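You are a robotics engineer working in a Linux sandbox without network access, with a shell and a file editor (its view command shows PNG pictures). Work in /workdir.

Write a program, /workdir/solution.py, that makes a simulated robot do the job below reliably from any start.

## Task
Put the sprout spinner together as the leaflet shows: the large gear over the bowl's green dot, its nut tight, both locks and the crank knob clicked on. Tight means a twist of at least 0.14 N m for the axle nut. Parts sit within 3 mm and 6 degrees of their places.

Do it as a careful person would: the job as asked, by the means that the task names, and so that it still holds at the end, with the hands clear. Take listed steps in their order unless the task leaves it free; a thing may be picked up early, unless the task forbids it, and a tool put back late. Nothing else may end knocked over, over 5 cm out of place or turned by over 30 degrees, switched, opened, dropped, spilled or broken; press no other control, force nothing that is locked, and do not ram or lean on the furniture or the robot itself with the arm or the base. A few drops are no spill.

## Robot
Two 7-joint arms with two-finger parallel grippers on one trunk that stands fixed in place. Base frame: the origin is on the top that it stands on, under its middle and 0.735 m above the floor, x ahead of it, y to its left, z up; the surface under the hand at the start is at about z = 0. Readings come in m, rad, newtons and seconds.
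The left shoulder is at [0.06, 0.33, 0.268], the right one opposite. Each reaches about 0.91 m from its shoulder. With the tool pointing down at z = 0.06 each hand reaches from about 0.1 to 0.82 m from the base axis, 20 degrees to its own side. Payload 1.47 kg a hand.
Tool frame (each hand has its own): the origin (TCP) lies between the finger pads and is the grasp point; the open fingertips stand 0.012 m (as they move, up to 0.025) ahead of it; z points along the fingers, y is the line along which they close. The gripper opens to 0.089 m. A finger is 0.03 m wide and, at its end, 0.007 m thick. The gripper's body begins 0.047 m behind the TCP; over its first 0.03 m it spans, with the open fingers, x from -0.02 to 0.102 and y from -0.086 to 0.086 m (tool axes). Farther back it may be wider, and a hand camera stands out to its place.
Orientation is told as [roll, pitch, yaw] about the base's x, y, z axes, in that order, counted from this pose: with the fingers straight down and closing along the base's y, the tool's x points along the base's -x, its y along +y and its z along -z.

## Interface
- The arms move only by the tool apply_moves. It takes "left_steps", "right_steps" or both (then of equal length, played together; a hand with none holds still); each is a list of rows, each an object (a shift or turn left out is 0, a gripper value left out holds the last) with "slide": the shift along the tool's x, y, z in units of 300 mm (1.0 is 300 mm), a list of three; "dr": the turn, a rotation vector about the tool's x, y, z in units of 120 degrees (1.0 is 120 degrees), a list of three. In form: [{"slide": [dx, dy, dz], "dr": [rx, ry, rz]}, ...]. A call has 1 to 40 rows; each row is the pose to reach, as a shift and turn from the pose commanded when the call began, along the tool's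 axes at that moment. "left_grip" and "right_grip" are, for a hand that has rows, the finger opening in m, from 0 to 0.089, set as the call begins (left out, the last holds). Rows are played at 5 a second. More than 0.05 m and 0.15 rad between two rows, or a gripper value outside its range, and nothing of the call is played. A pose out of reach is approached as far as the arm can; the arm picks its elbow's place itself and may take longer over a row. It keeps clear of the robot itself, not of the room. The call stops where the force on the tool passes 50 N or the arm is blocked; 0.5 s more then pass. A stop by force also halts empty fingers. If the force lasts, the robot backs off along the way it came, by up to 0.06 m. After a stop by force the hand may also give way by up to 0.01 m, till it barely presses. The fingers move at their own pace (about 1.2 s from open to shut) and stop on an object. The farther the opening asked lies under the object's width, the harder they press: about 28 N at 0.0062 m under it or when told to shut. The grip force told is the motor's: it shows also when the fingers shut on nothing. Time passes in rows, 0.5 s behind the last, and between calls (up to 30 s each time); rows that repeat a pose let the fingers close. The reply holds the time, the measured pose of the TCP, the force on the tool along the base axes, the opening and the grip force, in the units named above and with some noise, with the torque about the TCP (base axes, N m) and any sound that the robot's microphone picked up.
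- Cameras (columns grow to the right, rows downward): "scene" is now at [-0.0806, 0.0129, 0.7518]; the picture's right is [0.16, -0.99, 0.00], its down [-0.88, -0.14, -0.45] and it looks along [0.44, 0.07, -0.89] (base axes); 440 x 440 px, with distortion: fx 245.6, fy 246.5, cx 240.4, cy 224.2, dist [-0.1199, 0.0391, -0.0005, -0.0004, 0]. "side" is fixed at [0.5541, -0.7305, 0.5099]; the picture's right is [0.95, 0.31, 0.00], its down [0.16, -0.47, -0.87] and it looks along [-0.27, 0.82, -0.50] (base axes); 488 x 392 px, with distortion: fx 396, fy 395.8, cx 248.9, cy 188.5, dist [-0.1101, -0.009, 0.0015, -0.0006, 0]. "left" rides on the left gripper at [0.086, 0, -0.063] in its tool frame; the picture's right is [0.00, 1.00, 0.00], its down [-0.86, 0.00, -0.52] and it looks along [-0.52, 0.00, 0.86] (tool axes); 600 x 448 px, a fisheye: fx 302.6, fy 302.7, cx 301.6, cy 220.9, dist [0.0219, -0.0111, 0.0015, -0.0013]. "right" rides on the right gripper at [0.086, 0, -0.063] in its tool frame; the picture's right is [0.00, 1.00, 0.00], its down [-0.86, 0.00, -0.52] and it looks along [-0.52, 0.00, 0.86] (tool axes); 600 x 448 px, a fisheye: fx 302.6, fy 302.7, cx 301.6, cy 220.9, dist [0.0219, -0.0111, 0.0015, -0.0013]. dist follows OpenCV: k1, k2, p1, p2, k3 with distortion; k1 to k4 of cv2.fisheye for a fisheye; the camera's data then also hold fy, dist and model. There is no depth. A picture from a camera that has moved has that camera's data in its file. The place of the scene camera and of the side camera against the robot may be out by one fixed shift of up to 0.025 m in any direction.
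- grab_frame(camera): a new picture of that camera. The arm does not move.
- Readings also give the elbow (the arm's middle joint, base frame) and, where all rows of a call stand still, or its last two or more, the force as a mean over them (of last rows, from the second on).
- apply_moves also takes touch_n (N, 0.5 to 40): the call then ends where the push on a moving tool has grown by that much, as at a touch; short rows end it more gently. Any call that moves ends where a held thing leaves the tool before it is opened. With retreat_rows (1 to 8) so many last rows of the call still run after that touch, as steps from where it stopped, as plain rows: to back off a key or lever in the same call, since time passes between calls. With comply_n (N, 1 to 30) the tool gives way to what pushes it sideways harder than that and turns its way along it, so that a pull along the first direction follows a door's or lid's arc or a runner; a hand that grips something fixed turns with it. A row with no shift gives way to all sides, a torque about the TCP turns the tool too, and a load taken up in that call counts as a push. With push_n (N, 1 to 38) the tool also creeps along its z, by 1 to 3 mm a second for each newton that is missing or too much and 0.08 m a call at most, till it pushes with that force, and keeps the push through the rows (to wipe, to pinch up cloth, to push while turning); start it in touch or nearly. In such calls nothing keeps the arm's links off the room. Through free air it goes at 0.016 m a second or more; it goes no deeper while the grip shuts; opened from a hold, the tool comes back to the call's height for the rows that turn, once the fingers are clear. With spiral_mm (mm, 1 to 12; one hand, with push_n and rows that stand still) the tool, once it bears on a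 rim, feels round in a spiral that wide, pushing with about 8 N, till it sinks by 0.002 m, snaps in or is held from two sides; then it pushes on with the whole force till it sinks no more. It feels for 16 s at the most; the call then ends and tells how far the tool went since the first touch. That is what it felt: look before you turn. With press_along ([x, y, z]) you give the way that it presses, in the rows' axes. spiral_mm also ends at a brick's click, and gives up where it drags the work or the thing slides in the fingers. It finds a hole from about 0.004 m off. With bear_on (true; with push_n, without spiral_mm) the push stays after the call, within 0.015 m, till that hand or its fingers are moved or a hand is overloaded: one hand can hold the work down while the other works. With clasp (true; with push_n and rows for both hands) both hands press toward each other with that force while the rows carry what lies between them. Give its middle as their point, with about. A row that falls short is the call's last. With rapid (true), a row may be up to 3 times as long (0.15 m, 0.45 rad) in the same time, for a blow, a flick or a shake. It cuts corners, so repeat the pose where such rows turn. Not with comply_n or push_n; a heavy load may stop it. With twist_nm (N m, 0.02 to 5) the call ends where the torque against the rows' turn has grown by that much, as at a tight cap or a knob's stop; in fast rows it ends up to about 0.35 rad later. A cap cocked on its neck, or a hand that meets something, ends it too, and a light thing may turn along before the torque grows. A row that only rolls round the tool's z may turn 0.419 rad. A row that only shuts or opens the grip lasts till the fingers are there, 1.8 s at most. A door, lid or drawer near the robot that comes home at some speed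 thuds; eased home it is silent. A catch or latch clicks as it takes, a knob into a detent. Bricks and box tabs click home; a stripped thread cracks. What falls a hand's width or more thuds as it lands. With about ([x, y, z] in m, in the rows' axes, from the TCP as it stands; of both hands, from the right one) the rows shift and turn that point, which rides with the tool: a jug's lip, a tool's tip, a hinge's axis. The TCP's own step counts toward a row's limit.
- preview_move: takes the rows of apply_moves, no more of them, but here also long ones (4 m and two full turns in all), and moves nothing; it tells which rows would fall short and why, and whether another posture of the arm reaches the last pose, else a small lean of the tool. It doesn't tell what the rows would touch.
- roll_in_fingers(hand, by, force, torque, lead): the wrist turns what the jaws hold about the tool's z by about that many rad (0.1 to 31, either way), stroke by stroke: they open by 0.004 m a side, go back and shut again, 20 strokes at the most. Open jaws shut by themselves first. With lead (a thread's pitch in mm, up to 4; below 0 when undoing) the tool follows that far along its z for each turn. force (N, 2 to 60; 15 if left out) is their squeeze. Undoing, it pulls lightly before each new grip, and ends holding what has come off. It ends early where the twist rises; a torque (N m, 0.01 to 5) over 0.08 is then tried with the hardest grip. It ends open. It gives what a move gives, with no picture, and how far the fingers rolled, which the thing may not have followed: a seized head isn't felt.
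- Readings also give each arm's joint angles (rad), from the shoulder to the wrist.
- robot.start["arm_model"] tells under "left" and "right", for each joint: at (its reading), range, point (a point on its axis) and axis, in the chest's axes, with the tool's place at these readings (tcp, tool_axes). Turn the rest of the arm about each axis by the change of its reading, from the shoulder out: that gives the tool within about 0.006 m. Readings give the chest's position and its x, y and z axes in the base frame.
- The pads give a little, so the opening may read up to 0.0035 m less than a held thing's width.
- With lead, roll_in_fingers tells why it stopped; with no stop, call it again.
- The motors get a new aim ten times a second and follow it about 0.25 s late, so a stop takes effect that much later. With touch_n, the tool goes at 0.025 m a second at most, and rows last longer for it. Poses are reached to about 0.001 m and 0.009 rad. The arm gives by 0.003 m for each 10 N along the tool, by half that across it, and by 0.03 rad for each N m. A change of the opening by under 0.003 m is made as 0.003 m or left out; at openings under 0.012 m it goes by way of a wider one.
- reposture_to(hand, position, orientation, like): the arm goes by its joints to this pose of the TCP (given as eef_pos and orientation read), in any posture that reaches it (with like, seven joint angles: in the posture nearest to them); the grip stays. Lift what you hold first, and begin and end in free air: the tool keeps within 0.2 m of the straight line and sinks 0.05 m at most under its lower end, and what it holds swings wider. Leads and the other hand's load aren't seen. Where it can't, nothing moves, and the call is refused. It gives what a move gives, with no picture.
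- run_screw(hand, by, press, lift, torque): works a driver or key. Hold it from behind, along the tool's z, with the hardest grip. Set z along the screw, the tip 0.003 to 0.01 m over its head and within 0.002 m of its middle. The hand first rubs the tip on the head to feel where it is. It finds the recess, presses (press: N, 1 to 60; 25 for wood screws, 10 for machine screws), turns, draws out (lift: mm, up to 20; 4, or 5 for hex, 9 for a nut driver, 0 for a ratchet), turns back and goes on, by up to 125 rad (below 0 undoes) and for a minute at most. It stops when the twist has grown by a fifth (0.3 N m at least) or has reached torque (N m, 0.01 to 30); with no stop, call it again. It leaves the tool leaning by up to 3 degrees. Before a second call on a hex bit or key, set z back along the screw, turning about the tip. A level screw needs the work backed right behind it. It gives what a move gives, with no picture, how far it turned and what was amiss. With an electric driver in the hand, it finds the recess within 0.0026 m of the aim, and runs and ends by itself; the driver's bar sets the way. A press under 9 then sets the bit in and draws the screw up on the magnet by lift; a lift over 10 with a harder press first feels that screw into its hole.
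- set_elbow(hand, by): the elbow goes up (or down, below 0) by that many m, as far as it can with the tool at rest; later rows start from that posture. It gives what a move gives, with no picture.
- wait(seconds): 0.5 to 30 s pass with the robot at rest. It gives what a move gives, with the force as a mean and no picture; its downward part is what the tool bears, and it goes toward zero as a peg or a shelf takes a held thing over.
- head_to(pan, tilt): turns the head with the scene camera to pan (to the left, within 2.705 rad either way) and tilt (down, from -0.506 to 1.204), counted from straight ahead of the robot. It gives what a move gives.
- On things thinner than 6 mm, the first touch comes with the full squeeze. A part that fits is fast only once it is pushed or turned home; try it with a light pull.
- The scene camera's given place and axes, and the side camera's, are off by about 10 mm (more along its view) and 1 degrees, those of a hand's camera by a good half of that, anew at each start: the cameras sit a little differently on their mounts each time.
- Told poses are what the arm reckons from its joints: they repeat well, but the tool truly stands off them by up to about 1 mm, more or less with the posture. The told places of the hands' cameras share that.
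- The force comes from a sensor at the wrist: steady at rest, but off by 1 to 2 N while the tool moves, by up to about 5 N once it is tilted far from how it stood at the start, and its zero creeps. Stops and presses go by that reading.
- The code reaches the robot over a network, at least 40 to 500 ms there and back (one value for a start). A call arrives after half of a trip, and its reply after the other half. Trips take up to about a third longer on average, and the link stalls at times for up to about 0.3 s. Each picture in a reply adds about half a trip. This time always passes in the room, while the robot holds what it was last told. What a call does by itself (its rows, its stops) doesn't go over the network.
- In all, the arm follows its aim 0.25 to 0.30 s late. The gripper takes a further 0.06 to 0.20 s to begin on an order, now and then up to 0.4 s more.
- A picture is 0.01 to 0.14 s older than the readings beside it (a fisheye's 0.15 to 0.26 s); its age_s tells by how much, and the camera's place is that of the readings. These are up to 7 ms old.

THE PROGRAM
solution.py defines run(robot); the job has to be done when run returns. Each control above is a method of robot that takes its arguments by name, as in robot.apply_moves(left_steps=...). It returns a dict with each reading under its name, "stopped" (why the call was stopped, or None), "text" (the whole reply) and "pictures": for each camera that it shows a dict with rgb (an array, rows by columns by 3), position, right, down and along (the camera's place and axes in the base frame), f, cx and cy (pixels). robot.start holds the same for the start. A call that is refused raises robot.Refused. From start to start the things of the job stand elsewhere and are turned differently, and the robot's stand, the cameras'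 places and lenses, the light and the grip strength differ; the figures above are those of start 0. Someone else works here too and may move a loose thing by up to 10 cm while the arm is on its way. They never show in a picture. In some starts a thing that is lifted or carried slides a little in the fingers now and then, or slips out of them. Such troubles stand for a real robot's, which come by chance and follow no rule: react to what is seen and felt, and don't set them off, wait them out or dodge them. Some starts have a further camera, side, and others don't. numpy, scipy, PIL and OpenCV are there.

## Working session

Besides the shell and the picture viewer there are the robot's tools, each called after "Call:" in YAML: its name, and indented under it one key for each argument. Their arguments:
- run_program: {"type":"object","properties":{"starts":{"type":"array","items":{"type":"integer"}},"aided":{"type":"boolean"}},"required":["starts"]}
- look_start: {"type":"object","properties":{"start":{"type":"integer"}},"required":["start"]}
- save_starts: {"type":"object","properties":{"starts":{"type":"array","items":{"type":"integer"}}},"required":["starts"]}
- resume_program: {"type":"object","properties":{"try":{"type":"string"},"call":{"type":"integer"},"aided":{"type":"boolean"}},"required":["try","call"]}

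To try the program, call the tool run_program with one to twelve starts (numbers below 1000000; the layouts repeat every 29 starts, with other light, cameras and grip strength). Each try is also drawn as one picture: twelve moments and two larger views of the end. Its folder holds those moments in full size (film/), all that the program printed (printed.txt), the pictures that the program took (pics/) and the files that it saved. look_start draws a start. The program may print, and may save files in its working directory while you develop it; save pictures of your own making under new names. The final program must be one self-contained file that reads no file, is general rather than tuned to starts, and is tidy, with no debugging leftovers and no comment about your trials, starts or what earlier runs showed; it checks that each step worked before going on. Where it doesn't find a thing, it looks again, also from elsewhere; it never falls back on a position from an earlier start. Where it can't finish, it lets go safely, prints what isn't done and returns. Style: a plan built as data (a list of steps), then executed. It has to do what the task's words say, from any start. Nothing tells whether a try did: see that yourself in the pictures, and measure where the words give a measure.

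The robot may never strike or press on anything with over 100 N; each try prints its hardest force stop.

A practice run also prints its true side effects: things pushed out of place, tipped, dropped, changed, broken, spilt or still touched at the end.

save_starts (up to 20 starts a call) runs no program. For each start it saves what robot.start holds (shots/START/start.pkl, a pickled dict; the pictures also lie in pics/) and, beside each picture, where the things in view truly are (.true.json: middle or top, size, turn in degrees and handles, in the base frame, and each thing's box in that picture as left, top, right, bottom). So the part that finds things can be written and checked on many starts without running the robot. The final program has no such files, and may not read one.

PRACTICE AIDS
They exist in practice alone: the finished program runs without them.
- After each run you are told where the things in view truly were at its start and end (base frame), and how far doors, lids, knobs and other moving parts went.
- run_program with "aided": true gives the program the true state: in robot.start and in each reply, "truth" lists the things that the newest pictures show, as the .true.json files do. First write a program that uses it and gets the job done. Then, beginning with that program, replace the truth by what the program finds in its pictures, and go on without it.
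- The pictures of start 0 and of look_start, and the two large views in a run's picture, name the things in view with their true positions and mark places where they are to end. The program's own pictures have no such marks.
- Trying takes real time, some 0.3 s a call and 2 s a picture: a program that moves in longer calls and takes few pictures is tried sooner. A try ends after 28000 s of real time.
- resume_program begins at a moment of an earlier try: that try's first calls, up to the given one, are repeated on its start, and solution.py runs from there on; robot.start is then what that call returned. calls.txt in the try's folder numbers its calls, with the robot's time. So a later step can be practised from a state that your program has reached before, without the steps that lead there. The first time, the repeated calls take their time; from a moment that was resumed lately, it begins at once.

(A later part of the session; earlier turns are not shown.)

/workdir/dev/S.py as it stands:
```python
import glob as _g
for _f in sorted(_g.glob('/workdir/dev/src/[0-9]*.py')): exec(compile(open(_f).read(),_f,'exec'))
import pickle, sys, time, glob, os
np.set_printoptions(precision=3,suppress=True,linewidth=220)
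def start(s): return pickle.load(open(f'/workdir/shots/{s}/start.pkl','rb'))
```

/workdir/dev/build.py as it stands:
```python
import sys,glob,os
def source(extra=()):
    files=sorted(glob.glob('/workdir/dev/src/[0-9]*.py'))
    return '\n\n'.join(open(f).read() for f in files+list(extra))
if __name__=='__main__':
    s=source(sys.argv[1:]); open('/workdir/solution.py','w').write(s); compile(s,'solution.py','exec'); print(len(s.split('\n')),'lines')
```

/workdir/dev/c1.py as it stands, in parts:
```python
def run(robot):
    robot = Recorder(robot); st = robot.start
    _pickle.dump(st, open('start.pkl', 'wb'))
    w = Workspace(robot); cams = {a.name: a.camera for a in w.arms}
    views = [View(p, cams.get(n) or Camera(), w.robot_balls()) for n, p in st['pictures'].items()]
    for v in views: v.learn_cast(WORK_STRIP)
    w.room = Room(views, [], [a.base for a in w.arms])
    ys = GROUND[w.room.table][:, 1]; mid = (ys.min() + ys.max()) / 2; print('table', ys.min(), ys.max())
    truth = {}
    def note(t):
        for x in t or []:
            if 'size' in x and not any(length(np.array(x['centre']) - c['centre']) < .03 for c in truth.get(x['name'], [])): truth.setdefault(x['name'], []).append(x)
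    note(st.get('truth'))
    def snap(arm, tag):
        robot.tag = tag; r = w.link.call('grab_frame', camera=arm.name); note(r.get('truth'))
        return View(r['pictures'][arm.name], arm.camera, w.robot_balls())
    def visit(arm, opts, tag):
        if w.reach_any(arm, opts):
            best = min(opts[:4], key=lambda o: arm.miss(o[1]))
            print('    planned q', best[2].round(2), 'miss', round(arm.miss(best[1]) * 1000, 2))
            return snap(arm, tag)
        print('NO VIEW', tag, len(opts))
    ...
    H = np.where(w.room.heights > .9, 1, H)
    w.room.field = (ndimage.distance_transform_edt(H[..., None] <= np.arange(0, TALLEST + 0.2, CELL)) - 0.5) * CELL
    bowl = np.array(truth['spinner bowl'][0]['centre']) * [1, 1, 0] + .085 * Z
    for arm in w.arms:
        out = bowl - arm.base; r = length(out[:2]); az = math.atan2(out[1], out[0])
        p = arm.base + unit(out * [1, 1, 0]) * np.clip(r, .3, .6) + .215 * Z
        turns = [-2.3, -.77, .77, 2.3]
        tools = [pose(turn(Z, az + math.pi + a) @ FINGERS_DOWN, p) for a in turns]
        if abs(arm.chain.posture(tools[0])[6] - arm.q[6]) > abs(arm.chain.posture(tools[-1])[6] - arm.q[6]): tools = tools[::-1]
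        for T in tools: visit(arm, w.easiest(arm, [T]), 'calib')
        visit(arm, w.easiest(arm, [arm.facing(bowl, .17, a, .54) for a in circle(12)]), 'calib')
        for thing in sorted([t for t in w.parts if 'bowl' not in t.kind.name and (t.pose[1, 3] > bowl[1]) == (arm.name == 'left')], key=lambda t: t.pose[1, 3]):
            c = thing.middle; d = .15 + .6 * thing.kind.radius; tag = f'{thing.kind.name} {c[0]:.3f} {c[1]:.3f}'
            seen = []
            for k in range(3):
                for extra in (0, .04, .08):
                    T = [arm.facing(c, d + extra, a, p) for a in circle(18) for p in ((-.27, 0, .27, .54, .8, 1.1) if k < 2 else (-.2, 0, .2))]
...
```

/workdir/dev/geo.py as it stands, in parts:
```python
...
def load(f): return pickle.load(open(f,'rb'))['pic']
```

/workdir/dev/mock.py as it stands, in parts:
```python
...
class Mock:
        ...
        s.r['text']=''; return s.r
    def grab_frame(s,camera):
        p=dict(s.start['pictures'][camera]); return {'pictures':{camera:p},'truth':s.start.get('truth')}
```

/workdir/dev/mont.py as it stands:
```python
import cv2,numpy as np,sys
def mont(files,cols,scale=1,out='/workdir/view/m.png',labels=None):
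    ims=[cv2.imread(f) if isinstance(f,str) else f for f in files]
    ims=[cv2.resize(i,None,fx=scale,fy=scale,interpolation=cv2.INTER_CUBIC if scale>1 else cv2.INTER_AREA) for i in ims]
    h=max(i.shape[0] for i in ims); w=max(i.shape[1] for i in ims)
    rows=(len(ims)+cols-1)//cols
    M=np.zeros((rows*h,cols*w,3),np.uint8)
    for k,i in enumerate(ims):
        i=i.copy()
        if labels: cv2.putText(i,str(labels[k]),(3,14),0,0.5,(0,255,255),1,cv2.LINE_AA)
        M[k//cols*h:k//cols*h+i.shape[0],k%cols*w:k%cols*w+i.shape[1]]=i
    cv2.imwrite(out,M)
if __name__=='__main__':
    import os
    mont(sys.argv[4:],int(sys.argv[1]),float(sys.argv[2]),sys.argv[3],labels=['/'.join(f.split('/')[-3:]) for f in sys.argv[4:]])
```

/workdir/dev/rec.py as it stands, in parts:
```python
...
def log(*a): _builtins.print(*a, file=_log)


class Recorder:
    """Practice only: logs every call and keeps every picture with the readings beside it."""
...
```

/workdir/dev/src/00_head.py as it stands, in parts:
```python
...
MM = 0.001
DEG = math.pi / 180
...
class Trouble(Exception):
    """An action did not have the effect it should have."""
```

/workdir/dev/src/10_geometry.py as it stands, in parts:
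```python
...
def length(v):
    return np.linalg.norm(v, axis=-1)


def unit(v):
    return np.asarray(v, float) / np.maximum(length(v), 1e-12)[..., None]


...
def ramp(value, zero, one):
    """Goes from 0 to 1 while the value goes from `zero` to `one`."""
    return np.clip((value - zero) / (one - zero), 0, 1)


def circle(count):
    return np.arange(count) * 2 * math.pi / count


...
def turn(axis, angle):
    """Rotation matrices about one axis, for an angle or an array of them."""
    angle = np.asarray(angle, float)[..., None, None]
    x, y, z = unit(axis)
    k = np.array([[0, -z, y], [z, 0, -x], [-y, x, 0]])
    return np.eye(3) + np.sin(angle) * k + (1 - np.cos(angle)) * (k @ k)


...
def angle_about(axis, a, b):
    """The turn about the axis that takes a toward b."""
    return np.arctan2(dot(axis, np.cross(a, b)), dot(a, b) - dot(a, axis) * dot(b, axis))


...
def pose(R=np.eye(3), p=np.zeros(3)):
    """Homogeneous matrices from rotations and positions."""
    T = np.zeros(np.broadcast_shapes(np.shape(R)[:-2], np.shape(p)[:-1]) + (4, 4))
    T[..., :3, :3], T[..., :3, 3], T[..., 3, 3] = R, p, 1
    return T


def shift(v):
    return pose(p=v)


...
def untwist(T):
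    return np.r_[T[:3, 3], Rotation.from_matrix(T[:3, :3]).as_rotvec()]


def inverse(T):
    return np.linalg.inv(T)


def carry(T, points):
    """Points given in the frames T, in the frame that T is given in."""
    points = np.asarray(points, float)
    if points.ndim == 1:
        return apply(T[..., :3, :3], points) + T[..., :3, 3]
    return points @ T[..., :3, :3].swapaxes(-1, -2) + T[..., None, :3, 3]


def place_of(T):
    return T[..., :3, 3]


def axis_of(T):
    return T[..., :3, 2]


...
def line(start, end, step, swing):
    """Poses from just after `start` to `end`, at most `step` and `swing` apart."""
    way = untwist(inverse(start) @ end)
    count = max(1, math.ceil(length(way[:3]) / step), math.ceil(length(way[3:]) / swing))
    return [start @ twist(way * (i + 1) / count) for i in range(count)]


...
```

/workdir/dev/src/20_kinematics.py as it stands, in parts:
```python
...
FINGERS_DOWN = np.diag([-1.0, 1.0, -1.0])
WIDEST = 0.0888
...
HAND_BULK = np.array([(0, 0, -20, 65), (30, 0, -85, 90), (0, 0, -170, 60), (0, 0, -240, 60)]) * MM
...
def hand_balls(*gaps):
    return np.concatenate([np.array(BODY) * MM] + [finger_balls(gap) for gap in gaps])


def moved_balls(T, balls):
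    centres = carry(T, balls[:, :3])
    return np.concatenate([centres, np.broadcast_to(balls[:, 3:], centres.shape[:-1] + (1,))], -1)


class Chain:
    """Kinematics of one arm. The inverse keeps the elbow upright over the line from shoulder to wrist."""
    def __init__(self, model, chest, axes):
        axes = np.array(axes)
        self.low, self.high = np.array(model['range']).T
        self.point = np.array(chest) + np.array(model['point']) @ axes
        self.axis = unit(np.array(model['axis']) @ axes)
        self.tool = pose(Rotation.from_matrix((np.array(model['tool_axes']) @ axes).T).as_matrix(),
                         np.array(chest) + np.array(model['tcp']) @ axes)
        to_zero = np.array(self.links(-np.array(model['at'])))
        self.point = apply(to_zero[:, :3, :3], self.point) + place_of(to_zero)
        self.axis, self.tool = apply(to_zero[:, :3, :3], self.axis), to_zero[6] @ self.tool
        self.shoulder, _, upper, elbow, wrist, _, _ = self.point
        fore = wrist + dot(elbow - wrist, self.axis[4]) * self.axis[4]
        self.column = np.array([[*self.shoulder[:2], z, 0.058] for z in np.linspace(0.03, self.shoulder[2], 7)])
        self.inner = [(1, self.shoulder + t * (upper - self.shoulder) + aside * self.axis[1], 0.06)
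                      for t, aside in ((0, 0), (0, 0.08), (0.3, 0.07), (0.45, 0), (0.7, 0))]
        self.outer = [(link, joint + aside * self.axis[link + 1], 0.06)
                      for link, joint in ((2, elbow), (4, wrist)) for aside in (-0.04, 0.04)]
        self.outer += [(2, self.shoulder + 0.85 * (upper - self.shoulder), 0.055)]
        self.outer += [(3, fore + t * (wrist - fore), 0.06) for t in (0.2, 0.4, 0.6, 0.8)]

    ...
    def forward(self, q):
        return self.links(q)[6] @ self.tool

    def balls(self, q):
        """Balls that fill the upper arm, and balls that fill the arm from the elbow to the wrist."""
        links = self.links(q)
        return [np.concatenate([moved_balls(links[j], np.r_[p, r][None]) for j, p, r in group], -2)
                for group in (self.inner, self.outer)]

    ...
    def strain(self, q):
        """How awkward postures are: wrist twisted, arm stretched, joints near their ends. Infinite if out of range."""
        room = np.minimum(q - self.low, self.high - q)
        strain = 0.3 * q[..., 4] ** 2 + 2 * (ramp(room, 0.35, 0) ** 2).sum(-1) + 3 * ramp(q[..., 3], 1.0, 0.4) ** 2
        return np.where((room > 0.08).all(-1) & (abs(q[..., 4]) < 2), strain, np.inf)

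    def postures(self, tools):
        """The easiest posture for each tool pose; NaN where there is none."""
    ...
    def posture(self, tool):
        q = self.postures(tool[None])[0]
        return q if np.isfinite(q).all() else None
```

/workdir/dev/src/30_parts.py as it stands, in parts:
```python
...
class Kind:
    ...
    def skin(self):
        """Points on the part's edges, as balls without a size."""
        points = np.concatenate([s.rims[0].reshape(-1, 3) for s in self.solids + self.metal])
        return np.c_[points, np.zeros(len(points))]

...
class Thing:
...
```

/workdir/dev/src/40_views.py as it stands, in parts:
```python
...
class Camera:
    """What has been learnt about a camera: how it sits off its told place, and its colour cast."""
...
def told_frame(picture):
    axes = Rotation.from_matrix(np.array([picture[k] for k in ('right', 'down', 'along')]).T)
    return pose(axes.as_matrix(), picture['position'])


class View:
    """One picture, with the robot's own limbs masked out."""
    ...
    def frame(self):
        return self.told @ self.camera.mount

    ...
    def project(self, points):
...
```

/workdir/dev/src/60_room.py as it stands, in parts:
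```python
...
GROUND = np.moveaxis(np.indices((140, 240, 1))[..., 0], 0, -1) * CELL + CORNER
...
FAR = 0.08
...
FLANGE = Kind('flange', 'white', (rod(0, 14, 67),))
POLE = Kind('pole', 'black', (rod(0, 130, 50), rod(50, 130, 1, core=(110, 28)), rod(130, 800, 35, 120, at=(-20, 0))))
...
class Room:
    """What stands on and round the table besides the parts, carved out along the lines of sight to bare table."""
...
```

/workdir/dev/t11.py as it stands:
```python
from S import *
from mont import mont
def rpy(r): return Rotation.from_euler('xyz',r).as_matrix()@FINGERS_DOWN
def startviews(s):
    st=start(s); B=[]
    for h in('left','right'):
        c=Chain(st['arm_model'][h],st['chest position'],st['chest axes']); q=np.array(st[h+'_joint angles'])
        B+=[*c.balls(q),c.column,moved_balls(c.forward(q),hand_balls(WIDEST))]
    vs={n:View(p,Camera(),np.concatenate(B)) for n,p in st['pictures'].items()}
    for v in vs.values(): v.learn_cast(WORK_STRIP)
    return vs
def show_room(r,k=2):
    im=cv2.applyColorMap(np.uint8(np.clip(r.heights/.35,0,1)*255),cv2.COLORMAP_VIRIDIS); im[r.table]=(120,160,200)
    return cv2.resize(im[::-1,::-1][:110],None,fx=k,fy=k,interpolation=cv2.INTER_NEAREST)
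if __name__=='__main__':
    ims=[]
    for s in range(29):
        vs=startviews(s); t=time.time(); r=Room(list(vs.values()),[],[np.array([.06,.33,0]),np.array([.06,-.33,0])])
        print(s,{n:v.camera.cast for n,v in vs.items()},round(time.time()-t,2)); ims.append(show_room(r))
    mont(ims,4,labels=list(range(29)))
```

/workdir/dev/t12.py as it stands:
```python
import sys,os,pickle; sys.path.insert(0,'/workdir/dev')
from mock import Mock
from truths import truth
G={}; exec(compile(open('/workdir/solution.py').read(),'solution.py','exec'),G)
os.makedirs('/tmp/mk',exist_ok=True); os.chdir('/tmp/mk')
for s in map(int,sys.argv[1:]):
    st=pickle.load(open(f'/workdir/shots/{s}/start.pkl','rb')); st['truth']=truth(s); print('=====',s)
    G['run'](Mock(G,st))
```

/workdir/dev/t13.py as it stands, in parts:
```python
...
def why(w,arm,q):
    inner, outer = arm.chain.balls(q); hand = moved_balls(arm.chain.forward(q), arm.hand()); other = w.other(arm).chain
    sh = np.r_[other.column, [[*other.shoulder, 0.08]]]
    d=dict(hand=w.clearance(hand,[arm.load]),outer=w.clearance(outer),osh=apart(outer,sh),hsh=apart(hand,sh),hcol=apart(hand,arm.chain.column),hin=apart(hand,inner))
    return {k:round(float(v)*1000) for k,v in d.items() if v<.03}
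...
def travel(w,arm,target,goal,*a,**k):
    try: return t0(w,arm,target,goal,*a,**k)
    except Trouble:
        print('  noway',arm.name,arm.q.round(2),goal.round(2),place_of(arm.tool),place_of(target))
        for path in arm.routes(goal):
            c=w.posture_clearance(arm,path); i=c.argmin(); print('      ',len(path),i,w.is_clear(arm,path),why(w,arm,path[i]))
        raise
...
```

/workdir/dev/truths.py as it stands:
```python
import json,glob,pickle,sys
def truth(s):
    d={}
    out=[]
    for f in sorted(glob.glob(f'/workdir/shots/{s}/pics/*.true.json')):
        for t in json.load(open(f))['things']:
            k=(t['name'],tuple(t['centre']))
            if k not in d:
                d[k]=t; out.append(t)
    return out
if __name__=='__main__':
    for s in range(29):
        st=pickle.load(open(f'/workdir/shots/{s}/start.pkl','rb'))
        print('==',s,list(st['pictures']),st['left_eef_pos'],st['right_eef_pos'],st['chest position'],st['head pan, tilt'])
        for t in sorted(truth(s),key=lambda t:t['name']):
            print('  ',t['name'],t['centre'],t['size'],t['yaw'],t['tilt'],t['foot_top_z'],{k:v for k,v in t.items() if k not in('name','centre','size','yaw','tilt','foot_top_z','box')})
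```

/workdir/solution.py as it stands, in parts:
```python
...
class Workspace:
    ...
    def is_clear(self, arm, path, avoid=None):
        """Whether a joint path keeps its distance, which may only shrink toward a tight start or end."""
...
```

```bash
cd /workdir/dev; cat > t15.py <<'E'
from t11 import *
st=pickle.load(open('/workdir/runs/017_start3/start.pkl','rb'))
c=Chain(st['arm_model']['left'],st['chest position'],st['chest axes'])
for q in ([1.17,-.32,-.56,2.05,-.16,1.38,-2.05],[1.17,-0.32,-0.58,2.07,-0.15,1.38,-2.07],[1.03,-0.3,-0.46,2.14,-0.15,1.32,-1.99],[0.77,-0.31,-0.44,2.2,-0.14,1.24,-1.16],[0.67,-0.28,-0.38,2.25,-0.1,1.21,-1.36]):
    i,o=c.balls(np.array(q)); print((i[:,1]+i[:,3]).round(3),(o[:,1]+o[:,3]).round(3))
vs=startviews(3); r=Room(list(vs.values()),[],[np.array([.06,.33,0]),np.array([.06,-.33,0])])
for x in (-.1,0,.1,.2,.3,.5): 
    row=r.heights[round((x+.5)/.01)]; ys=GROUND[0,:,1][row<.9]; print(x,ys.min() if len(ys) else None,ys.max() if len(ys) else None)
print(c.low,c.high)
E
python3 t15.py; ls /workdir/runs/017_start3/film; grep -h 'leant' /workdir/runs/017_start3/printed.txt | cut -c1-200 | head -20
```

```text
[0.39  0.421 0.443 0.428 0.449] [0.415 0.479 0.209 0.272 0.457 0.406 0.365 0.323 0.282]
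[0.39  0.421 0.443 0.428 0.449] [0.416 0.48  0.213 0.277 0.457 0.408 0.367 0.327 0.286]
[0.39  0.431 0.448 0.423 0.442] [0.405 0.471 0.208 0.273 0.448 0.395 0.356 0.318 0.279]
[0.39  0.448 0.459 0.418 0.434] [0.4   0.474 0.276 0.35  0.438 0.412 0.387 0.362 0.337]
[0.39  0.453 0.46  0.413 0.425] [0.389 0.465 0.279 0.355 0.428 0.403 0.381 0.36  0.338]
-0.1 -0.9099999999999999 0.4500000000000002
0 -0.9099999999999999 0.4600000000000002
0.1 -0.9099999999999999 0.47
0.2 -0.9099999999999999 0.4500000000000002
0.3 -0.9099999999999999 0.49
0.5 -0.9199999999999999 0.49
[-3.054 -2.025 -3.054 -0.052 -3.054 -1.658 -3.054] [3.054 2.059 3.054 3.159 3.054 3.107 3.054]
00_0s.png
01_20s.png
02_31s.png
03_51s.png
04_62s.png
05_80s.png
06_91s.png
07_107s.png
08_125s.png
09_151s.png
10_171s.png
11_199s.png
  #53 t=78 w=72 apply_ {'left_steps': 18} p[406.6, 133.8, 319.8] F[-0.1, -0.2, -0.1] M[0.04, -0.02, 0.01] gap 88.8 q[1.17, -0.32, -0.56, 2.05, -0.16, 1.38, -2.05] left joints allow a turn about the to
  #55 t=80 w=73 apply_ {'left_steps': 11} p[402.0, 136.9, 307.2] F[0.0, -0.2, -0.1] M[0.04, 0.0, 0.02] gap 88.8 q[1.17, -0.32, -0.58, 2.07, -0.15, 1.38, -2.07] left joints allow a turn about the tool'
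  #57 t=82 w=76 apply_ {'left_steps': 12} p[403.0, 145.0, 286.4] F[0.0, -0.3, 0.0] M[0.04, 0.01, 0.0] gap 88.8 q[1.03, -0.3, -0.46, 2.14, -0.15, 1.32, -1.99] left joints allow a turn about the tool's 
  #59 t=86 w=78 apply_ {'left_steps': 17} p[436.3, 224.9, 268.5] F[-0.1, -0.1, -0.1] M[0.01, -0.01, 0.01] gap 88.8 q[0.77, -0.31, -0.44, 2.2, -0.14, 1.24, -1.16] left joints allow a turn about the too
  #61 t=88 w=81 apply_ {'left_steps': 11} p[431.1, 232.8, 247.3] F[0.0, -0.1, -0.2] M[0.0, 0.01, 0.0] gap 88.8 q[0.67, -0.28, -0.38, 2.25, -0.1, 1.21, -1.36] left joints allow a turn about the tool's 
  #63 t=90 w=82 apply_ {'left_steps': 7} p[410.3, 264.8, 184.4] F[0.1, -0.2, -0.1] M[0.02, 0.02, 0.0] gap 88.8 q[0.66, -0.28, -0.52, 2.4, -0.01, 1.09, -1.76] left joints allow a turn about the tool's 
```

```bash
cd /workdir/dev; python3 - <<'E'
p='src/20_kinematics.py'; s=open(p).read()
s=s.replace("""        self.outer = [(link, joint + aside * self.axis[link + 1], 0.06)
                      for link, joint in ((2, elbow), (4, wrist)) for aside in (-0.04, 0.04)]
""","""        self.outer = [(link, joint + side * aside * self.axis[link + 1], 0.06)
                      for link, joint, aside in ((2, elbow, 0.06), (4, wrist, 0.04)) for side in (-1, 1)]
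""")
open(p,'w').write(s)
E
cat > src/70_motion.py <<'E'
# ---------------------------------------------------------------- moving the arms

ROW_STEP, ROW_SWING = 0.04, 0.11
GOOD_CLEARANCE, LEAST_CLEARANCE = 0.025, 0.01


def apart(a, b):
    """The least distance between two sets of balls."""
    between = length(a[..., :, None, :3] - b[..., None, :, :3]) - a[..., :, None, 3] - b[..., None, :, 3]
    return between.min((-1, -2))


def joint_path(stops):
    return np.concatenate([np.linspace(a, b, math.ceil(abs(b - a).max() / 0.04), endpoint=False)
                           for a, b in zip(stops, stops[1:])] + [stops[-1:]])


class Link:
    """The robot's controls and its latest readings."""

    def __init__(self, robot):
        self.robot, self.reading = robot, robot.start

    def call(self, control, **arguments):
        try:
            reply = getattr(self.robot, control)(**arguments)
        except self.robot.Refused as refusal:
            raise Trouble(f'{control} was refused: {refusal}') from refusal
        if control != 'grab_frame':
            self.reading = reply
        return reply


class Arm:
    """One arm with its gripper and camera. `load` is the thing it holds and `hold` that thing's pose in the tool."""

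    def __init__(self, name, link):
        start = link.reading
        self.name, self.link = name, link
        self.chain = Chain(start['arm_model'][name], start['chest position'], start['chest axes'])
        self.base = self.chain.shoulder * [1, 1, 0]
        self.camera = Camera()
        self.lens = inverse(self.tool) @ told_frame(start['pictures'][name])
        self.load = self.hold = None

    def read(self, what):
        return np.array(self.link.reading[f'{self.name}_{what}'])

    @property
    def q(self):
        return self.read('joint angles')

    @property
    def gap(self):
        return float(np.clip(self.read('finger_gap'), 0, WIDEST))

    @property
    def tool(self):
        return pose(Rotation.from_euler('xyz', self.read('orientation')).as_matrix() @ FINGERS_DOWN, self.read('eef_pos'))

    def hand(self):
        """Balls that fill the hand and what it holds, in the tool frame."""
        held = [moved_balls(self.hold, self.load.kind.skin[::3])] if self.load else []
        return np.concatenate([hand_balls(self.gap)] + held)

    def bulk(self, q):
        """A few balls that fill the whole arm."""
        return np.concatenate([*self.chain.balls(q), moved_balls(self.chain.forward(q), HAND_BULK)], -2)

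    def play(self, poses, grip=None, **options):
        """Takes the tool through the poses, a row for each."""
        if grip is not None:
            options[f'{self.name}_grip'] = float(grip)
        ways = [untwist(inverse(self.tool) @ T) for T in poses]
        rows = [{'slide': (way[:3] / 0.3).tolist(), 'dr': (way[3:] / (120 * DEG)).tolist()} for way in ways]
        return self.link.call('apply_moves', **{f'{self.name}_steps': rows}, **options)

    def go(self, target, step=ROW_STEP, swing=ROW_SWING, rest=1, **options):
        """Moves the tool in a straight line. The elbow drifts meanwhile, so this is for short ways."""
        return self.play(line(self.tool, target, step, swing) + [target] * rest, **options)

    def swing_to(self, q, target):
        """Moves the joints evenly to a posture, in legs along which the tool stays near the straight line."""
        tcp = place_of(self.chain.forward(np.linspace(self.q, q, 9)))
        if length(tcp - np.linspace(tcp[0], tcp[-1], 9)).max() > 0.12 or min(tcp[[0, -1], 2]) - tcp[:, 2].min() > 0.03:
            halfway = (self.q + q) / 2
            self.swing_to(halfway, self.chain.forward(halfway))
            return self.swing_to(q, target)
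        orientation = Rotation.from_matrix(target[:3, :3] @ FINGERS_DOWN).as_euler('xyz')
        reply = self.link.call('reposture_to', hand=self.name, position=place_of(target).tolist(),
                               orientation=orientation.tolist(), like=q.tolist())
        if reply['stopped'] or self.miss(target) > 8 * MM:
            raise Trouble(f'the {self.name} arm was stopped on its way: {reply["stopped"]}')

    def follow(self, stops, target=None):
        for q in stops[1:-1]:
            if abs(q - self.q).max() > 0.1:
                self.swing_to(q, self.chain.forward(q))
        self.swing_to(stops[-1], self.chain.forward(stops[-1]) if target is None else target)

    def miss(self, target):
        """How far the tool stands off a pose, a turn counting by what it does 0.05 m away."""
        way = untwist(inverse(self.tool) @ target)
        return length(way[:3]) + 0.05 * length(way[3:])

    def set_fingers(self, gap):
        return self.play([self.tool], grip=gap)

    def facing(self, target, distance, azimuth, pitch):
        """The tool pose that puts the target in the middle of the hand camera's picture."""
        R = turn(Z, azimuth) @ turn(Y, pitch) @ FINGERS_DOWN
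        return pose(R, target - R @ carry(self.lens, distance * Z))

    def raised(self, q, height):
        tool = self.chain.forward(q)
        above = q if tool[2, 3] >= height else self.chain.posture(shift(Z * (height - tool[2, 3])) @ tool)
        return above if above is not None and abs(above - q).max() < 1.5 else None

    def resting(self, azimuth, radius, height, like):
        """A posture with the fingers down and the last joint as in `like`."""
        q = self.chain.posture(pose(turn(Z, math.pi) @ FINGERS_DOWN, self.base + radius * X + height * Z))
        return np.r_[q[0] + azimuth * self.chain.axis[0, 2], q[1:6], like[6]]

    def routes(self, goal):
        """Lists of postures that lead to the goal, the plainest first."""
        start, middle = self.q, (self.q + goal) / 2
        ends = [angle_about(Z, X, place_of(self.chain.forward(q)) - self.base) for q in (start, goal)]
        detours = [[]] + [[self.resting(np.mean(ends), *via, middle)] for via in ((0.42, 0.3), (0.32, 0.36))]
        detours += [[self.resting(azimuth, *via, q) for azimuth, q in zip(ends, (start, goal))]
                    for via in ((0.42, 0.3), (0.55, 0.33), (0.3, 0.3))]
        for detour in detours:
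            for leave, arrive in ((0, 0), (0.18, 0), (0, 0.18), (0.18, 0.18), (0.25, 0.25), (0.33, 0.33)):
                stops = [start, self.raised(start, leave), *detour, self.raised(goal, arrive), goal]
                if all(q is not None for q in stops):
                    yield stops


class Workspace:
    """Both arms and all that they must keep clear of."""

    def __init__(self, robot):
        self.link = Link(robot)
        self.arms = [Arm(name, self.link) for name in ('left', 'right')]
        self.fixtures = [Thing(POLE, pose())] + [Thing(FLANGE, shift(arm.base)) for arm in self.arms]
        self.columns = np.concatenate([arm.chain.column for arm in self.arms])
        self.boards, self.parts, self.room = [], [], None

    def other(self, arm):
        return self.arms[arm is self.arms[0]]

    def robot_balls(self):
        return np.concatenate([self.columns] + [group for arm in self.arms for group in (
            *arm.chain.balls(arm.q), moved_balls(arm.tool, hand_balls(arm.gap)))])

    def clearance(self, balls, ignore=()):
        """How far sets of balls stay from the table and all that stands on it, up to FAR."""
        points, radii = balls[..., :3], balls[..., 3]
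        distance = np.minimum(points[..., 2], self.room.distance(points))
        for thing in self.fixtures + self.boards + self.parts:
            near = length(points - thing.middle) < thing.kind.extent + radii + FAR
            if near.any() and thing not in ignore:
                local = carry(inverse(thing.pose), points[near])
                distance[near] = np.minimum(distance[near], thing.kind.distance(local))
        return np.minimum((distance - radii).min(-1), FAR)

    def arm_clearance(self, arm, q):
        """How far an arm stays from the room, from both columns and from itself."""
        inner, outer = arm.chain.balls(q)
        hand = moved_balls(arm.chain.forward(q), hand_balls(arm.gap)[::2])
        other = self.other(arm).chain
        shoulder = np.r_[other.column, [[*other.shoulder, 0.08]]]
        return np.min([self.clearance(outer, [arm.load]), apart(outer, shoulder), apart(hand, shoulder),
                       apart(hand, arm.chain.column), apart(hand, inner)], 0)

    def posture_clearance(self, arm, q):
        hand = moved_balls(arm.chain.forward(q), arm.hand())
        return np.minimum(self.clearance(hand, [arm.load]), self.arm_clearance(arm, q))

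    def route_clearance(self, arm, stops, avoid=None):
        """The least clearance along a route, leaving aside the stretches that just lead out of a tight end."""
        path = joint_path(stops)
        clearance = self.posture_clearance(arm, path)
        if avoid is not None:
            clearance = np.minimum(clearance, apart(arm.bulk(path), avoid))
        tcp = place_of(arm.chain.forward(path))
        eased = np.min([clearance[end] - 2 * MM + 0.15 * length(tcp - tcp[end]) for end in (0, -1)], 0)
        return clearance[clearance < eased].min(initial=FAR)

    def free_routes(self, arm, goal, avoid=None):
        """The routes with good clearance, and then those with just enough."""
        tight = []
        for stops in arm.routes(goal):
            clearance = self.route_clearance(arm, stops, avoid)
            if clearance > GOOD_CLEARANCE:
                yield stops
            elif clearance > LEAST_CLEARANCE:
                tight.append((-clearance, len(tight), stops))
        yield from (stops for _, _, stops in sorted(tight))

    def make_way(self, idle, swept):
        """Parks the idle arm where the working one, sweeping through these balls, will not come."""
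        if apart(idle.bulk(idle.q), swept) > 0.04:
            return True
        working, side = self.other(idle), np.sign(idle.base[1])
        spots = np.array([idle.resting(side * azimuth * DEG, radius, height, idle.q) for azimuth in range(-30, 110, 15)
                          for radius, height in ((0.3, 0.36), (0.42, 0.36), (0.3, 0.55))])
        room = apart(idle.bulk(spots), swept)
        merit = np.minimum(room, 0.2) - 0.04 * abs(spots - idle.q).max(1)
        good = np.flatnonzero((room > 0.025) & (self.posture_clearance(idle, spots) > GOOD_CLEARANCE))
        for q in spots[good[np.argsort(-merit[good])][:4]]:
            for stops in self.free_routes(idle, q, working.bulk(working.q)):
                idle.follow(stops)
                return True
        return False

    def travel(self, arm, target, goal, then=()):
        """Takes an arm to a tool pose in the posture `goal`, with room to go on to the poses `then`."""
        onward = [q for q in map(arm.chain.posture, then) if q is not None]
        for stops in itertools.islice(self.free_routes(arm, goal), 4):
            swept = arm.bulk(np.array([*joint_path(stops)[::3], goal, *onward])).reshape(-1, 4)
            if self.make_way(self.other(arm), swept):
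                return arm.follow(stops, target)
        raise Trouble(f'the {arm.name} arm has no free way')

    def easiest(self, arm, targets):
        """The tool poses that the arm can take, as (effort, pose, posture), the least effort first."""
        targets = np.reshape(targets, (-1, 4, 4))
        q = arm.chain.postures(targets)
        which = np.flatnonzero(np.isfinite(q).all(1))
        clearance = np.zeros(len(q))
        clearance[which] = self.posture_clearance(arm, q[which])
        which = np.flatnonzero(clearance > LEAST_CLEARANCE)
        effort = arm.chain.strain(q) + 0.25 * abs(q - arm.q).max(1) + 2 * ramp(clearance, 0.035, 0)
        return [(effort[i], targets[i], q[i]) for i in which[np.argsort(effort[which])]]

    def reach_any(self, arm, options):
        for _, target, q in options[:4]:
            try:
                self.travel(arm, target, q)
                return True
            except Trouble as trouble:
                print(trouble)
        return False

    def snap(self, arm):
        picture = self.link.call('grab_frame', camera=arm.name)['pictures'][arm.name]
        return View(picture, arm.camera, self.robot_balls())
E
python3 - <<'E'
s=open('mock.py').read()
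s=s.replace("    def grab_frame","""    def reposture_to(s,hand,position,orientation,like):
        s.r=dict(s.r); h=hand; s.r['time']+=abs(np.array(like)-s.r[h+'_joint angles']).max()/.8+.5
        s.r[h+'_joint angles']=like; s.r[h+'_eef_pos']=position; s.r[h+'_orientation']=orientation; s.r['text']=''; return s.r
    def grab_frame""")
open('mock.py','w').write(s)
s=open('t13.py').read()
s=s.replace("""        for path in arm.routes(goal):
            c=w.posture_clearance(arm,path); i=c.argmin(); print('      ',len(path),i,w.is_clear(arm,path),why(w,arm,path[i]))""","""        rs=sorted([(w.route_clearance(arm,st),k,st) for k,st in enumerate(arm.routes(goal))],reverse=True)[:3]
        for rc,k,st in rs:
            path=joint_path(st); c=w.posture_clearance(arm,path); i=c.argmin(); print('      ',k,len(path),i,round(rc*1000),why(w,arm,path[i]))""")
open('t13.py','w').write(s)
s=open('c1.py').read()
s=s.replace("print('    planned q'","log('    planned q'").replace("print('table'","log('table'")
s=s.replace("""        if abs(arm.chain.posture(tools[0])[6] - arm.q[6]) > abs(arm.chain.posture(tools[-1])[6] - arm.q[6]): tools = tools[::-1]""","""        if abs(arm.chain.posture(tools[0])[6] - arm.q[6]) > abs(arm.chain.posture(tools[-1])[6] - arm.q[6]): tools = tools[::-1]""")
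open('c1.py','w').write(s)
E
cd ..; python3 dev/build.py dev/rec.py dev/c1.py; (python3 dev/t12.py $(seq 0 14) > /tmp/mk1.txt 2>&1 &  python3 dev/t12.py $(seq 15 28) > /tmp/mk2.txt 2>&1; wait); cat /tmp/mk1.txt /tmp/mk2.txt | uniq -c | tr '\n' ';' | sed 's/  */ /g; s/1 =====/\n/g'
```

```text
1046 lines
 
 0; 
 1; 
 2; 1 the left arm has no free way; 
 3; 1 NO VIEW small gear 0.149 0.209 0; 
 4; 
 5; 4 the left arm has no free way; 1 NO VIEW spinner basket 0.451 0.204 27; 1 NO VIEW drive disc 0.201 0.233 0; 
 6; 
 7; 
 8; 1 NO VIEW lid lock 0.238 0.264 0; 
 9; 1 NO VIEW lid lock 0.222 0.252 0; 
 10; 
 11; 
 12; 1 the left arm has no free way; 1 the right arm has no free way; 
 13; 
 14; 4 the left arm has no free way; 1 NO VIEW lid lock 0.299 0.209 20; 4 the left arm has no free way; 1 NO VIEW lid lock 0.299 0.209 20; 4 the left arm has no free way; 1 NO VIEW lid lock 0.299 0.209 13; 1 the right arm has no free way; 
 15; 
 16; 
 17; 
 18; 1 NO VIEW lid lock 0.136 0.248 0; 
 19; 
 20; 
 21; 
 22; 1 the left arm has no free way; 
 23; 1 NO VIEW spinner basket 0.148 0.175 0; 
 24; 
 25; 4 the left arm has no free way; 1 NO VIEW survey 18; 5 the right arm has no free way; 1 NO VIEW survey 5; 4 the left arm has no free way; 1 NO VIEW survey 18; 1 the left arm has no free way; 1 NO VIEW calib 1; 1 the left arm has no free way; 1 NO VIEW calib 1; 1 the left arm has no free way; 1 NO VIEW calib 1; 1 the left arm has no free way; 1 NO VIEW calib 1; 3 the left arm has no free way; 
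 26; 
 27; 
 28; 1 NO VIEW axle nut 0.205 -0.327 0; 1 NO VIEW lid lock 0.220 -0.287 0;
```

```bash
cd /workdir; python3 dev/t13.py 5 14 25 2>&1 | grep -v '^the .* free way' | awk '/none for/{c=0} /^ +\[/{c++; if(c>3) next} {print}' | cut -c1-170 | head -100
```

```text
===== 5
  noway left [ 0.52  0.39  0.    1.83 -0.27  1.4   2.72] [ 0.21 -0.2   0.    2.61  0.26  0.62  2.1 ] [0.471 0.169 0.126] [0.435 0.231 0.129]
       22 56 45 1 {'outer': 1}
       21 53 9 1 {'outer': 1}
       19 52 9 1 {'outer': 1}
  noway left [ 0.52  0.39  0.    1.83 -0.27  1.4   2.72] [ 0.17 -0.13  0.    2.52  0.29  0.71  1.7 ] [0.471 0.169 0.126] [0.445 0.235 0.129]
       23 78 19 2 {'outer': 2}
       22 64 12 2 {'outer': 2}
       21 61 9 1 {'outer': 1}
  noway left [ 0.52  0.39  0.    1.83 -0.27  1.4   2.72] [ 0.29 -0.09  0.    2.43  0.    0.8   2.39] [0.471 0.169 0.126] [0.444 0.214 0.133]
       23 58 19 2 {'outer': 2}
       22 44 12 2 {'outer': 2}
       11 51 19 1 {'outer': 1}
  noway left [ 0.52  0.39  0.    1.83 -0.27  1.4   2.72] [ 0.4  -0.13  0.    2.5  -0.28  0.69  1.3 ] [0.471 0.169 0.126] [0.444 0.199 0.134]
       5 66 24 4 {'outer': 4}
       4 54 18 3 {'outer': 3}
       23 87 19 2 {'outer': 2}
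NO VIEW spinner basket 0.451 0.204 27
  none for left
      [0.186 0.206 0.122] [ 0.99 -0.99  0.    3.07 -0.19  1.16 -1.01] {'outer': -65}
      [0.196 0.202 0.122] [ 0.92 -0.85  0.    3.01 -0.16  1.12 -0.74] {'outer': -65}
      [0.207 0.202 0.122] [ 0.83 -0.75  0.    2.96 -0.12  1.11 -0.5 ] {'outer': -65}
  none for left
      [0.173 0.182 0.152] [ 1.12 -0.95  0.    2.97 -0.18  1.24 -0.91] {'outer': -65}
      [0.185 0.205 0.161] [ 0.79 -1.17  0.    3.03 -0.    1.28 -1.31] {'outer': -65}
      [0.192 0.176 0.152] [ 1.01 -0.8   0.    2.89 -0.14  1.2  -0.67] {'outer': -65}
  none for left
      [0.159 0.159 0.181] [ 1.22 -0.89  0.    2.86 -0.16  1.31 -0.82] {'outer': -65}
      [0.175 0.187 0.195] [ 0.9  -1.13  0.    2.92  0.    1.35 -1.2 ] {'outer': -65}
      [0.187 0.149 0.181] [ 1.08 -0.73  0.    2.77 -0.13  1.26 -0.61] {'outer': -65}
NO VIEW drive disc 0.201 0.233 0
===== 14
  noway left [ 0.49  0.24  0.    2.04 -0.12  1.04 -0.48] [ 0.38 -0.18  0.    2.68  0.13  0.91  0.29] [0.478 0.129 0.122] [0.312 0.209 0.083]
       7 32 7 7 {'outer': 7}
       19 50 6 7 {'outer': 7}
       18 48 4 6 {'outer': 6}
  noway left [ 0.49  0.24  0.    2.04 -0.12  1.04 -0.48] [ 0.45 -0.17  0.    2.65  0.03  0.92  0.07] [0.478 0.129 0.122] [0.311 0.205 0.083]
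       7 30 6 7 {'outer': 7}
       19 44 6 7 {'outer': 7}
       1 23 9 7 {'outer': 7}
  noway left [ 0.49  0.24  0.    2.04 -0.12  1.04 -0.48] [ 0.57 -0.19  0.    2.69 -0.16  0.9  -0.36] [0.478 0.129 0.122] [0.306 0.198 0.083]
       25 55 34 10 {'outer': 10}
       24 53 32 10 {'outer': 10}
       0 18 6 10 {'outer': 10}
  noway left [ 0.49  0.24  0.    2.04 -0.12  1.04 -0.48] [ 0.51 -0.17  0.    2.66 -0.06  0.92 -0.14] [0.478 0.129 0.122] [0.309 0.201 0.083]
       0 17 6 8 {'outer': 8}
       1 23 8 8 {'outer': 8}
       25 59 39 7 {'outer': 7}
NO VIEW lid lock 0.299 0.209 20
  noway left [ 0.49  0.24  0.    2.04 -0.12  1.04 -0.48] [ 0.38 -0.18  0.    2.68  0.13  0.91  0.29] [0.478 0.129 0.122] [0.312 0.209 0.083]
       7 32 7 7 {'outer': 7}
       19 50 6 7 {'outer': 7}
       18 48 4 6 {'outer': 6}
  noway left [ 0.49  0.24  0.    2.04 -0.12  1.04 -0.48] [ 0.45 -0.17  0.    2.65  0.03  0.92  0.07] [0.478 0.129 0.122] [0.311 0.205 0.083]
       7 30 6 7 {'outer': 7}
       19 44 6 7 {'outer': 7}
       1 23 9 7 {'outer': 7}
  noway left [ 0.49  0.24  0.    2.04 -0.12  1.04 -0.48] [ 0.57 -0.19  0.    2.69 -0.16  0.9  -0.36] [0.478 0.129 0.122] [0.306 0.198 0.083]
       25 55 34 10 {'outer': 10}
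       24 53 32 10 {'outer': 10}
       0 18 6 10 {'outer': 10}
  noway left [ 0.49  0.24  0.    2.04 -0.12  1.04 -0.48] [ 0.51 -0.17  0.    2.66 -0.06  0.92 -0.14] [0.478 0.129 0.122] [0.309 0.201 0.083]
       0 17 6 8 {'outer': 8}
       1 23 8 8 {'outer': 8}
       25 59 39 7 {'outer': 7}
NO VIEW lid lock 0.299 0.209 20
  noway left [ 0.49  0.24  0.    2.04 -0.12  1.04 -0.48] [ 0.45 -0.24  0.    2.73  0.03  0.85  0.08] [0.478 0.129 0.122] [0.307 0.206 0.083]
       7 32 6 7 {'outer': 7}
       1 25 8 7 {'outer': 7}
       19 47 6 7 {'outer': 7}
  noway left [ 0.49  0.24  0.    2.04 -0.12  1.04 -0.48] [ 0.5  -0.25  0.    2.73 -0.05  0.85 -0.16] [0.478 0.129 0.122] [0.305 0.204 0.083]
       1 25 8 8 {'outer': 8}
       0 19 6 7 {'outer': 7}
       7 32 6 7 {'outer': 7}
  noway left [ 0.49  0.24  0.    2.04 -0.12  1.04 -0.48] [ 0.4  -0.26  0.    2.75  0.11  0.84  0.33] [0.478 0.129 0.122] [0.307 0.209 0.083]
       7 34 7 7 {'outer': 7}
       19 53 6 7 {'outer': 7}
       1 26 8 6 {'outer': 6}
  noway left [ 0.49  0.24  0.    2.04 -0.12  1.04 -0.48] [ 0.55 -0.27  0.    2.76 -0.13  0.83 -0.41] [0.478 0.129 0.122] [0.303 0.202 0.083]
       0 19 5 9 {'outer': 9}
       1 25 7 8 {'outer': 8}
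       25 55 31 8 {'outer': 8}
NO VIEW lid lock 0.299 0.209 13
  noway right [-0.71  0.06  0.    2.24 -0.    0.84  1.38] [-1.52 -0.35  0.    2.79  0.28  0.89  0.73] [ 0.404 -0.626  0.138] [ 0.113 -0.591  0.098]
       35 72 41 8 {'hand': 8}
       34 60 35 8 {'hand': 8}
       33 53 33 8 {'hand': 8}
===== 25
  noway left [ 0.13 -0.45  0.    2.13 -0.22  1.8   2.56] [ 0.86 -0.56  0.    2.28 -0.4   1.43  1.62] [0.323 0.351 0.342] [0.337 0.151 0.342]
       17 29 0 80 {}
       16 29 0 80 {}
       15 29 0 80 {}
  noway left [ 0.13 -0.45  0.    2.13 -0.22  1.8   2.56] [ 1.11 -0.52  0.    2.27 -0.52  1.54  1.87] [0.323 0.351 0.342] [0.3  0.12 0.34]
       17 30 29 80 {}
       16 30 29 80 {}
       15 30 29 80 {}
  noway left [ 0.13 -0.45  0.    2.13 -0.22  1.8   2.56] [ 1.1  -0.74  0.    2.44 -0.55  1.39  1.54] [0.323 0.351 0.342] [0.293 0.132 0.34 ]
       17 34 33 80 {}
       16 34 33 80 {}
       15 34 33 80 {}
```

```bash
cd /workdir/dev; cat > e21.py <<'E'
def run(robot):
    robot = Recorder(robot); w = Workspace(robot); L, R = w.arms
    _pickle.dump(robot.start, open('start.pkl', 'wb'))
    def to(arm, q): arm.swing_to(q, arm.chain.forward(q))
    z = np.zeros(7)
    to(L, L.resting(66 * DEG, .42, .33, z))
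    w.link.call('head_to', pan=1.15, tilt=.55); w.link.call('grab_frame', camera='scene')
    to(L, L.resting(66 * DEG, .55, .2, z)); w.link.call('grab_frame', camera='scene')
    to(L, L.resting(20 * DEG, .42, .33, z)); w.link.call('grab_frame', camera='scene')
    to(L, L.resting(-24 * DEG, .35, .33, z)); w.link.call('grab_frame', camera='scene')
    to(R, R.resting(-66 * DEG, .4, .33, z))
    w.link.call('head_to', pan=-1.15, tilt=.55); w.link.call('grab_frame', camera='scene')
    to(R, R.resting(-20 * DEG, .4, .33, z)); w.link.call('grab_frame', camera='scene')
E
cd ..; python3 dev/build.py dev/rec.py dev/e21.py; python3 - <<'E'
import sys; sys.path.insert(0,'/workdir/dev')
from truths import truth
print([(s,[t['centre'][1] for t in truth(s) if t['name']=='spinner bowl'][0]) for s in range(29)])
E
```

```text
999 lines
[(0, 0.073), (1, -0.126), (2, 0.094), (3, -0.209), (4, -0.213), (5, -0.171), (6, -0.023), (7, -0.099), (8, -0.214), (9, -0.228), (10, -0.086), (11, 0.083), (12, 0.311), (13, -0.111), (14, -0.2), (15, -0.092), (16, 0.006), (17, -0.202), (18, -0.088), (19, 0.299), (20, -0.156), (21, -0.114), (22, -0.214), (23, -0.195), (24, -0.03), (25, 0.289), (26, 0.107), (27, -0.083), (28, 0.091)]
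```

Call:
run_program:
  starts: [19]
  aided: true

```text
start 19: the program ran to its end; ended at 22 s after 15 calls; force stops 0; side effects: none; picture: runs/019_start19/film.png
truly, at the start (base frame, m): spinner bowl middle [0.335, 0.299, 0.052], turned -82.0 degrees; spinner basket middle [0.16, 0.527, 0.039], turned -6.0 degrees; drive disc middle [0.356, 0.735, 0.032], turned -93.0 degrees; spinner lid middle [0.404, -0.084, 0.024], turned 11.0 degrees; small gear middle [0.474, 0.653, 0.02], turned -24.0 degrees; large gear middle [0.127, 0.074, 0.016], turned -117.0 degrees; lid lock middle [0.421, 0.429, 0.009], turned 174.0 degrees; lid lock middle [0.254, -0.207, 0.01], turned -54.0 degrees; axle nut middle [0.236, 0.044, 0.023], turned 140.0 degrees; black crank knob middle [0.198, -0.113, 0.02], turned 36.0 degrees; spinner parts board middle [0.313, 0.007, 0.005], turned -85.0 degrees; spinner parts board middle [0.329, 0.594, 0.005], turned -95.0 degrees; sprout spinner leaflet middle [0.613, 0.267, 0.133], turned -92.0 degrees
truly, at the end (base frame, m): spinner bowl middle [0.335, 0.299, 0.052], turned -82.0 degrees; spinner basket middle [0.16, 0.527, 0.039], turned -6.0 degrees; drive disc middle [0.356, 0.735, 0.032], turned -93.0 degrees; spinner lid middle [0.404, -0.084, 0.024], turned 11.0 degrees; small gear middle [0.474, 0.653, 0.02], turned -24.0 degrees; large gear middle [0.127, 0.074, 0.016], turned -117.0 degrees; lid lock middle [0.421, 0.429, 0.009], turned 174.0 degrees; lid lock middle [0.254, -0.207, 0.01], turned -54.0 degrees; axle nut middle [0.236, 0.044, 0.023], turned 140.0 degrees; black crank knob middle [0.198, -0.113, 0.02], turned 36.0 degrees; sprout spinner leaflet middle [0.613, 0.267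, 0.133], turned -92.0 degrees; spinner parts board middle [0.313, 0.007, 0.005], turned -85.0 degrees; napkin middle [0.281, -0.294, 0.022], its own corners [[0.389, -0.296, 0.006], [0.291, -0.258, 0.001], [0.171, -0.268, 0.001], [0.261, -0.352, 0.001]], 16% lying open
```

```bash
cd /workdir/dev; cat mont.py; cat > t16.py <<'E'
from S import *
from mont import mont
d='/workdir/runs/019_start19/'; st=pickle.load(open(d+'start.pkl','rb'))
C={h:Chain(st['arm_model'][h],st['chest position'],st['chest axes']) for h in('left','right')}
ims=[]
for f in sorted(glob.glob(d+'v*.pkl')):
    x=pickle.load(open(f,'rb')); v=View(x['pic'],Camera(),np.zeros((0,4))); im=cv2.resize(v.rgb[:,:,::-1].copy(),None,fx=1.2,fy=1.2)
    for h,c in C.items():
        q=np.array(x['read'][h+'_joint angles'])
        for g,col in zip(c.balls(q),((255,0,0),(0,0,255))):
            for b in g:
                e=unit(b[:3]-v.eye); a=unit(np.cross(e,Z)); bb=np.cross(e,a); k=b[3]/math.sqrt(1-(b[3]/length(b[:3]-v.eye))**2)
                if (b[:3]-v.eye)@axis_of(v.frame)<.1: continue
                P=v.project(b[:3]+k*(np.cos(circle(24))[:,None]*a+np.sin(circle(24))[:,None]*bb))*1.2
                cv2.polylines(im,[P.astype(np.int32)],True,col,1,cv2.LINE_AA)
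    ims.append(im)
mont(ims,3)
E
python3 t16.py
```

```text
import cv2,numpy as np,sys
def mont(files,cols,scale=1,out='/workdir/view/m.png',labels=None):
    ims=[cv2.imread(f) if isinstance(f,str) else f for f in files]
    ims=[cv2.resize(i,None,fx=scale,fy=scale,interpolation=cv2.INTER_CUBIC if scale>1 else cv2.INTER_AREA) for i in ims]
    h=max(i.shape[0] for i in ims); w=max(i.shape[1] for i in ims)
    rows=(len(ims)+cols-1)//cols
    M=np.zeros((rows*h,cols*w,3),np.uint8)
    for k,i in enumerate(ims):
        i=i.copy()
        if labels: cv2.putText(i,str(labels[k]),(3,14),0,0.5,(0,255,255),1,cv2.LINE_AA)
        M[k//cols*h:k//cols*h+i.shape[0],k%cols*w:k%cols*w+i.shape[1]]=i
    cv2.imwrite(out,M)
if __name__=='__main__':
    import os
    mont(sys.argv[4:],int(sys.argv[1]),float(sys.argv[2]),sys.argv[3],labels=['/'.join(f.split('/')[-3:]) for f in sys.argv[4:]])
```

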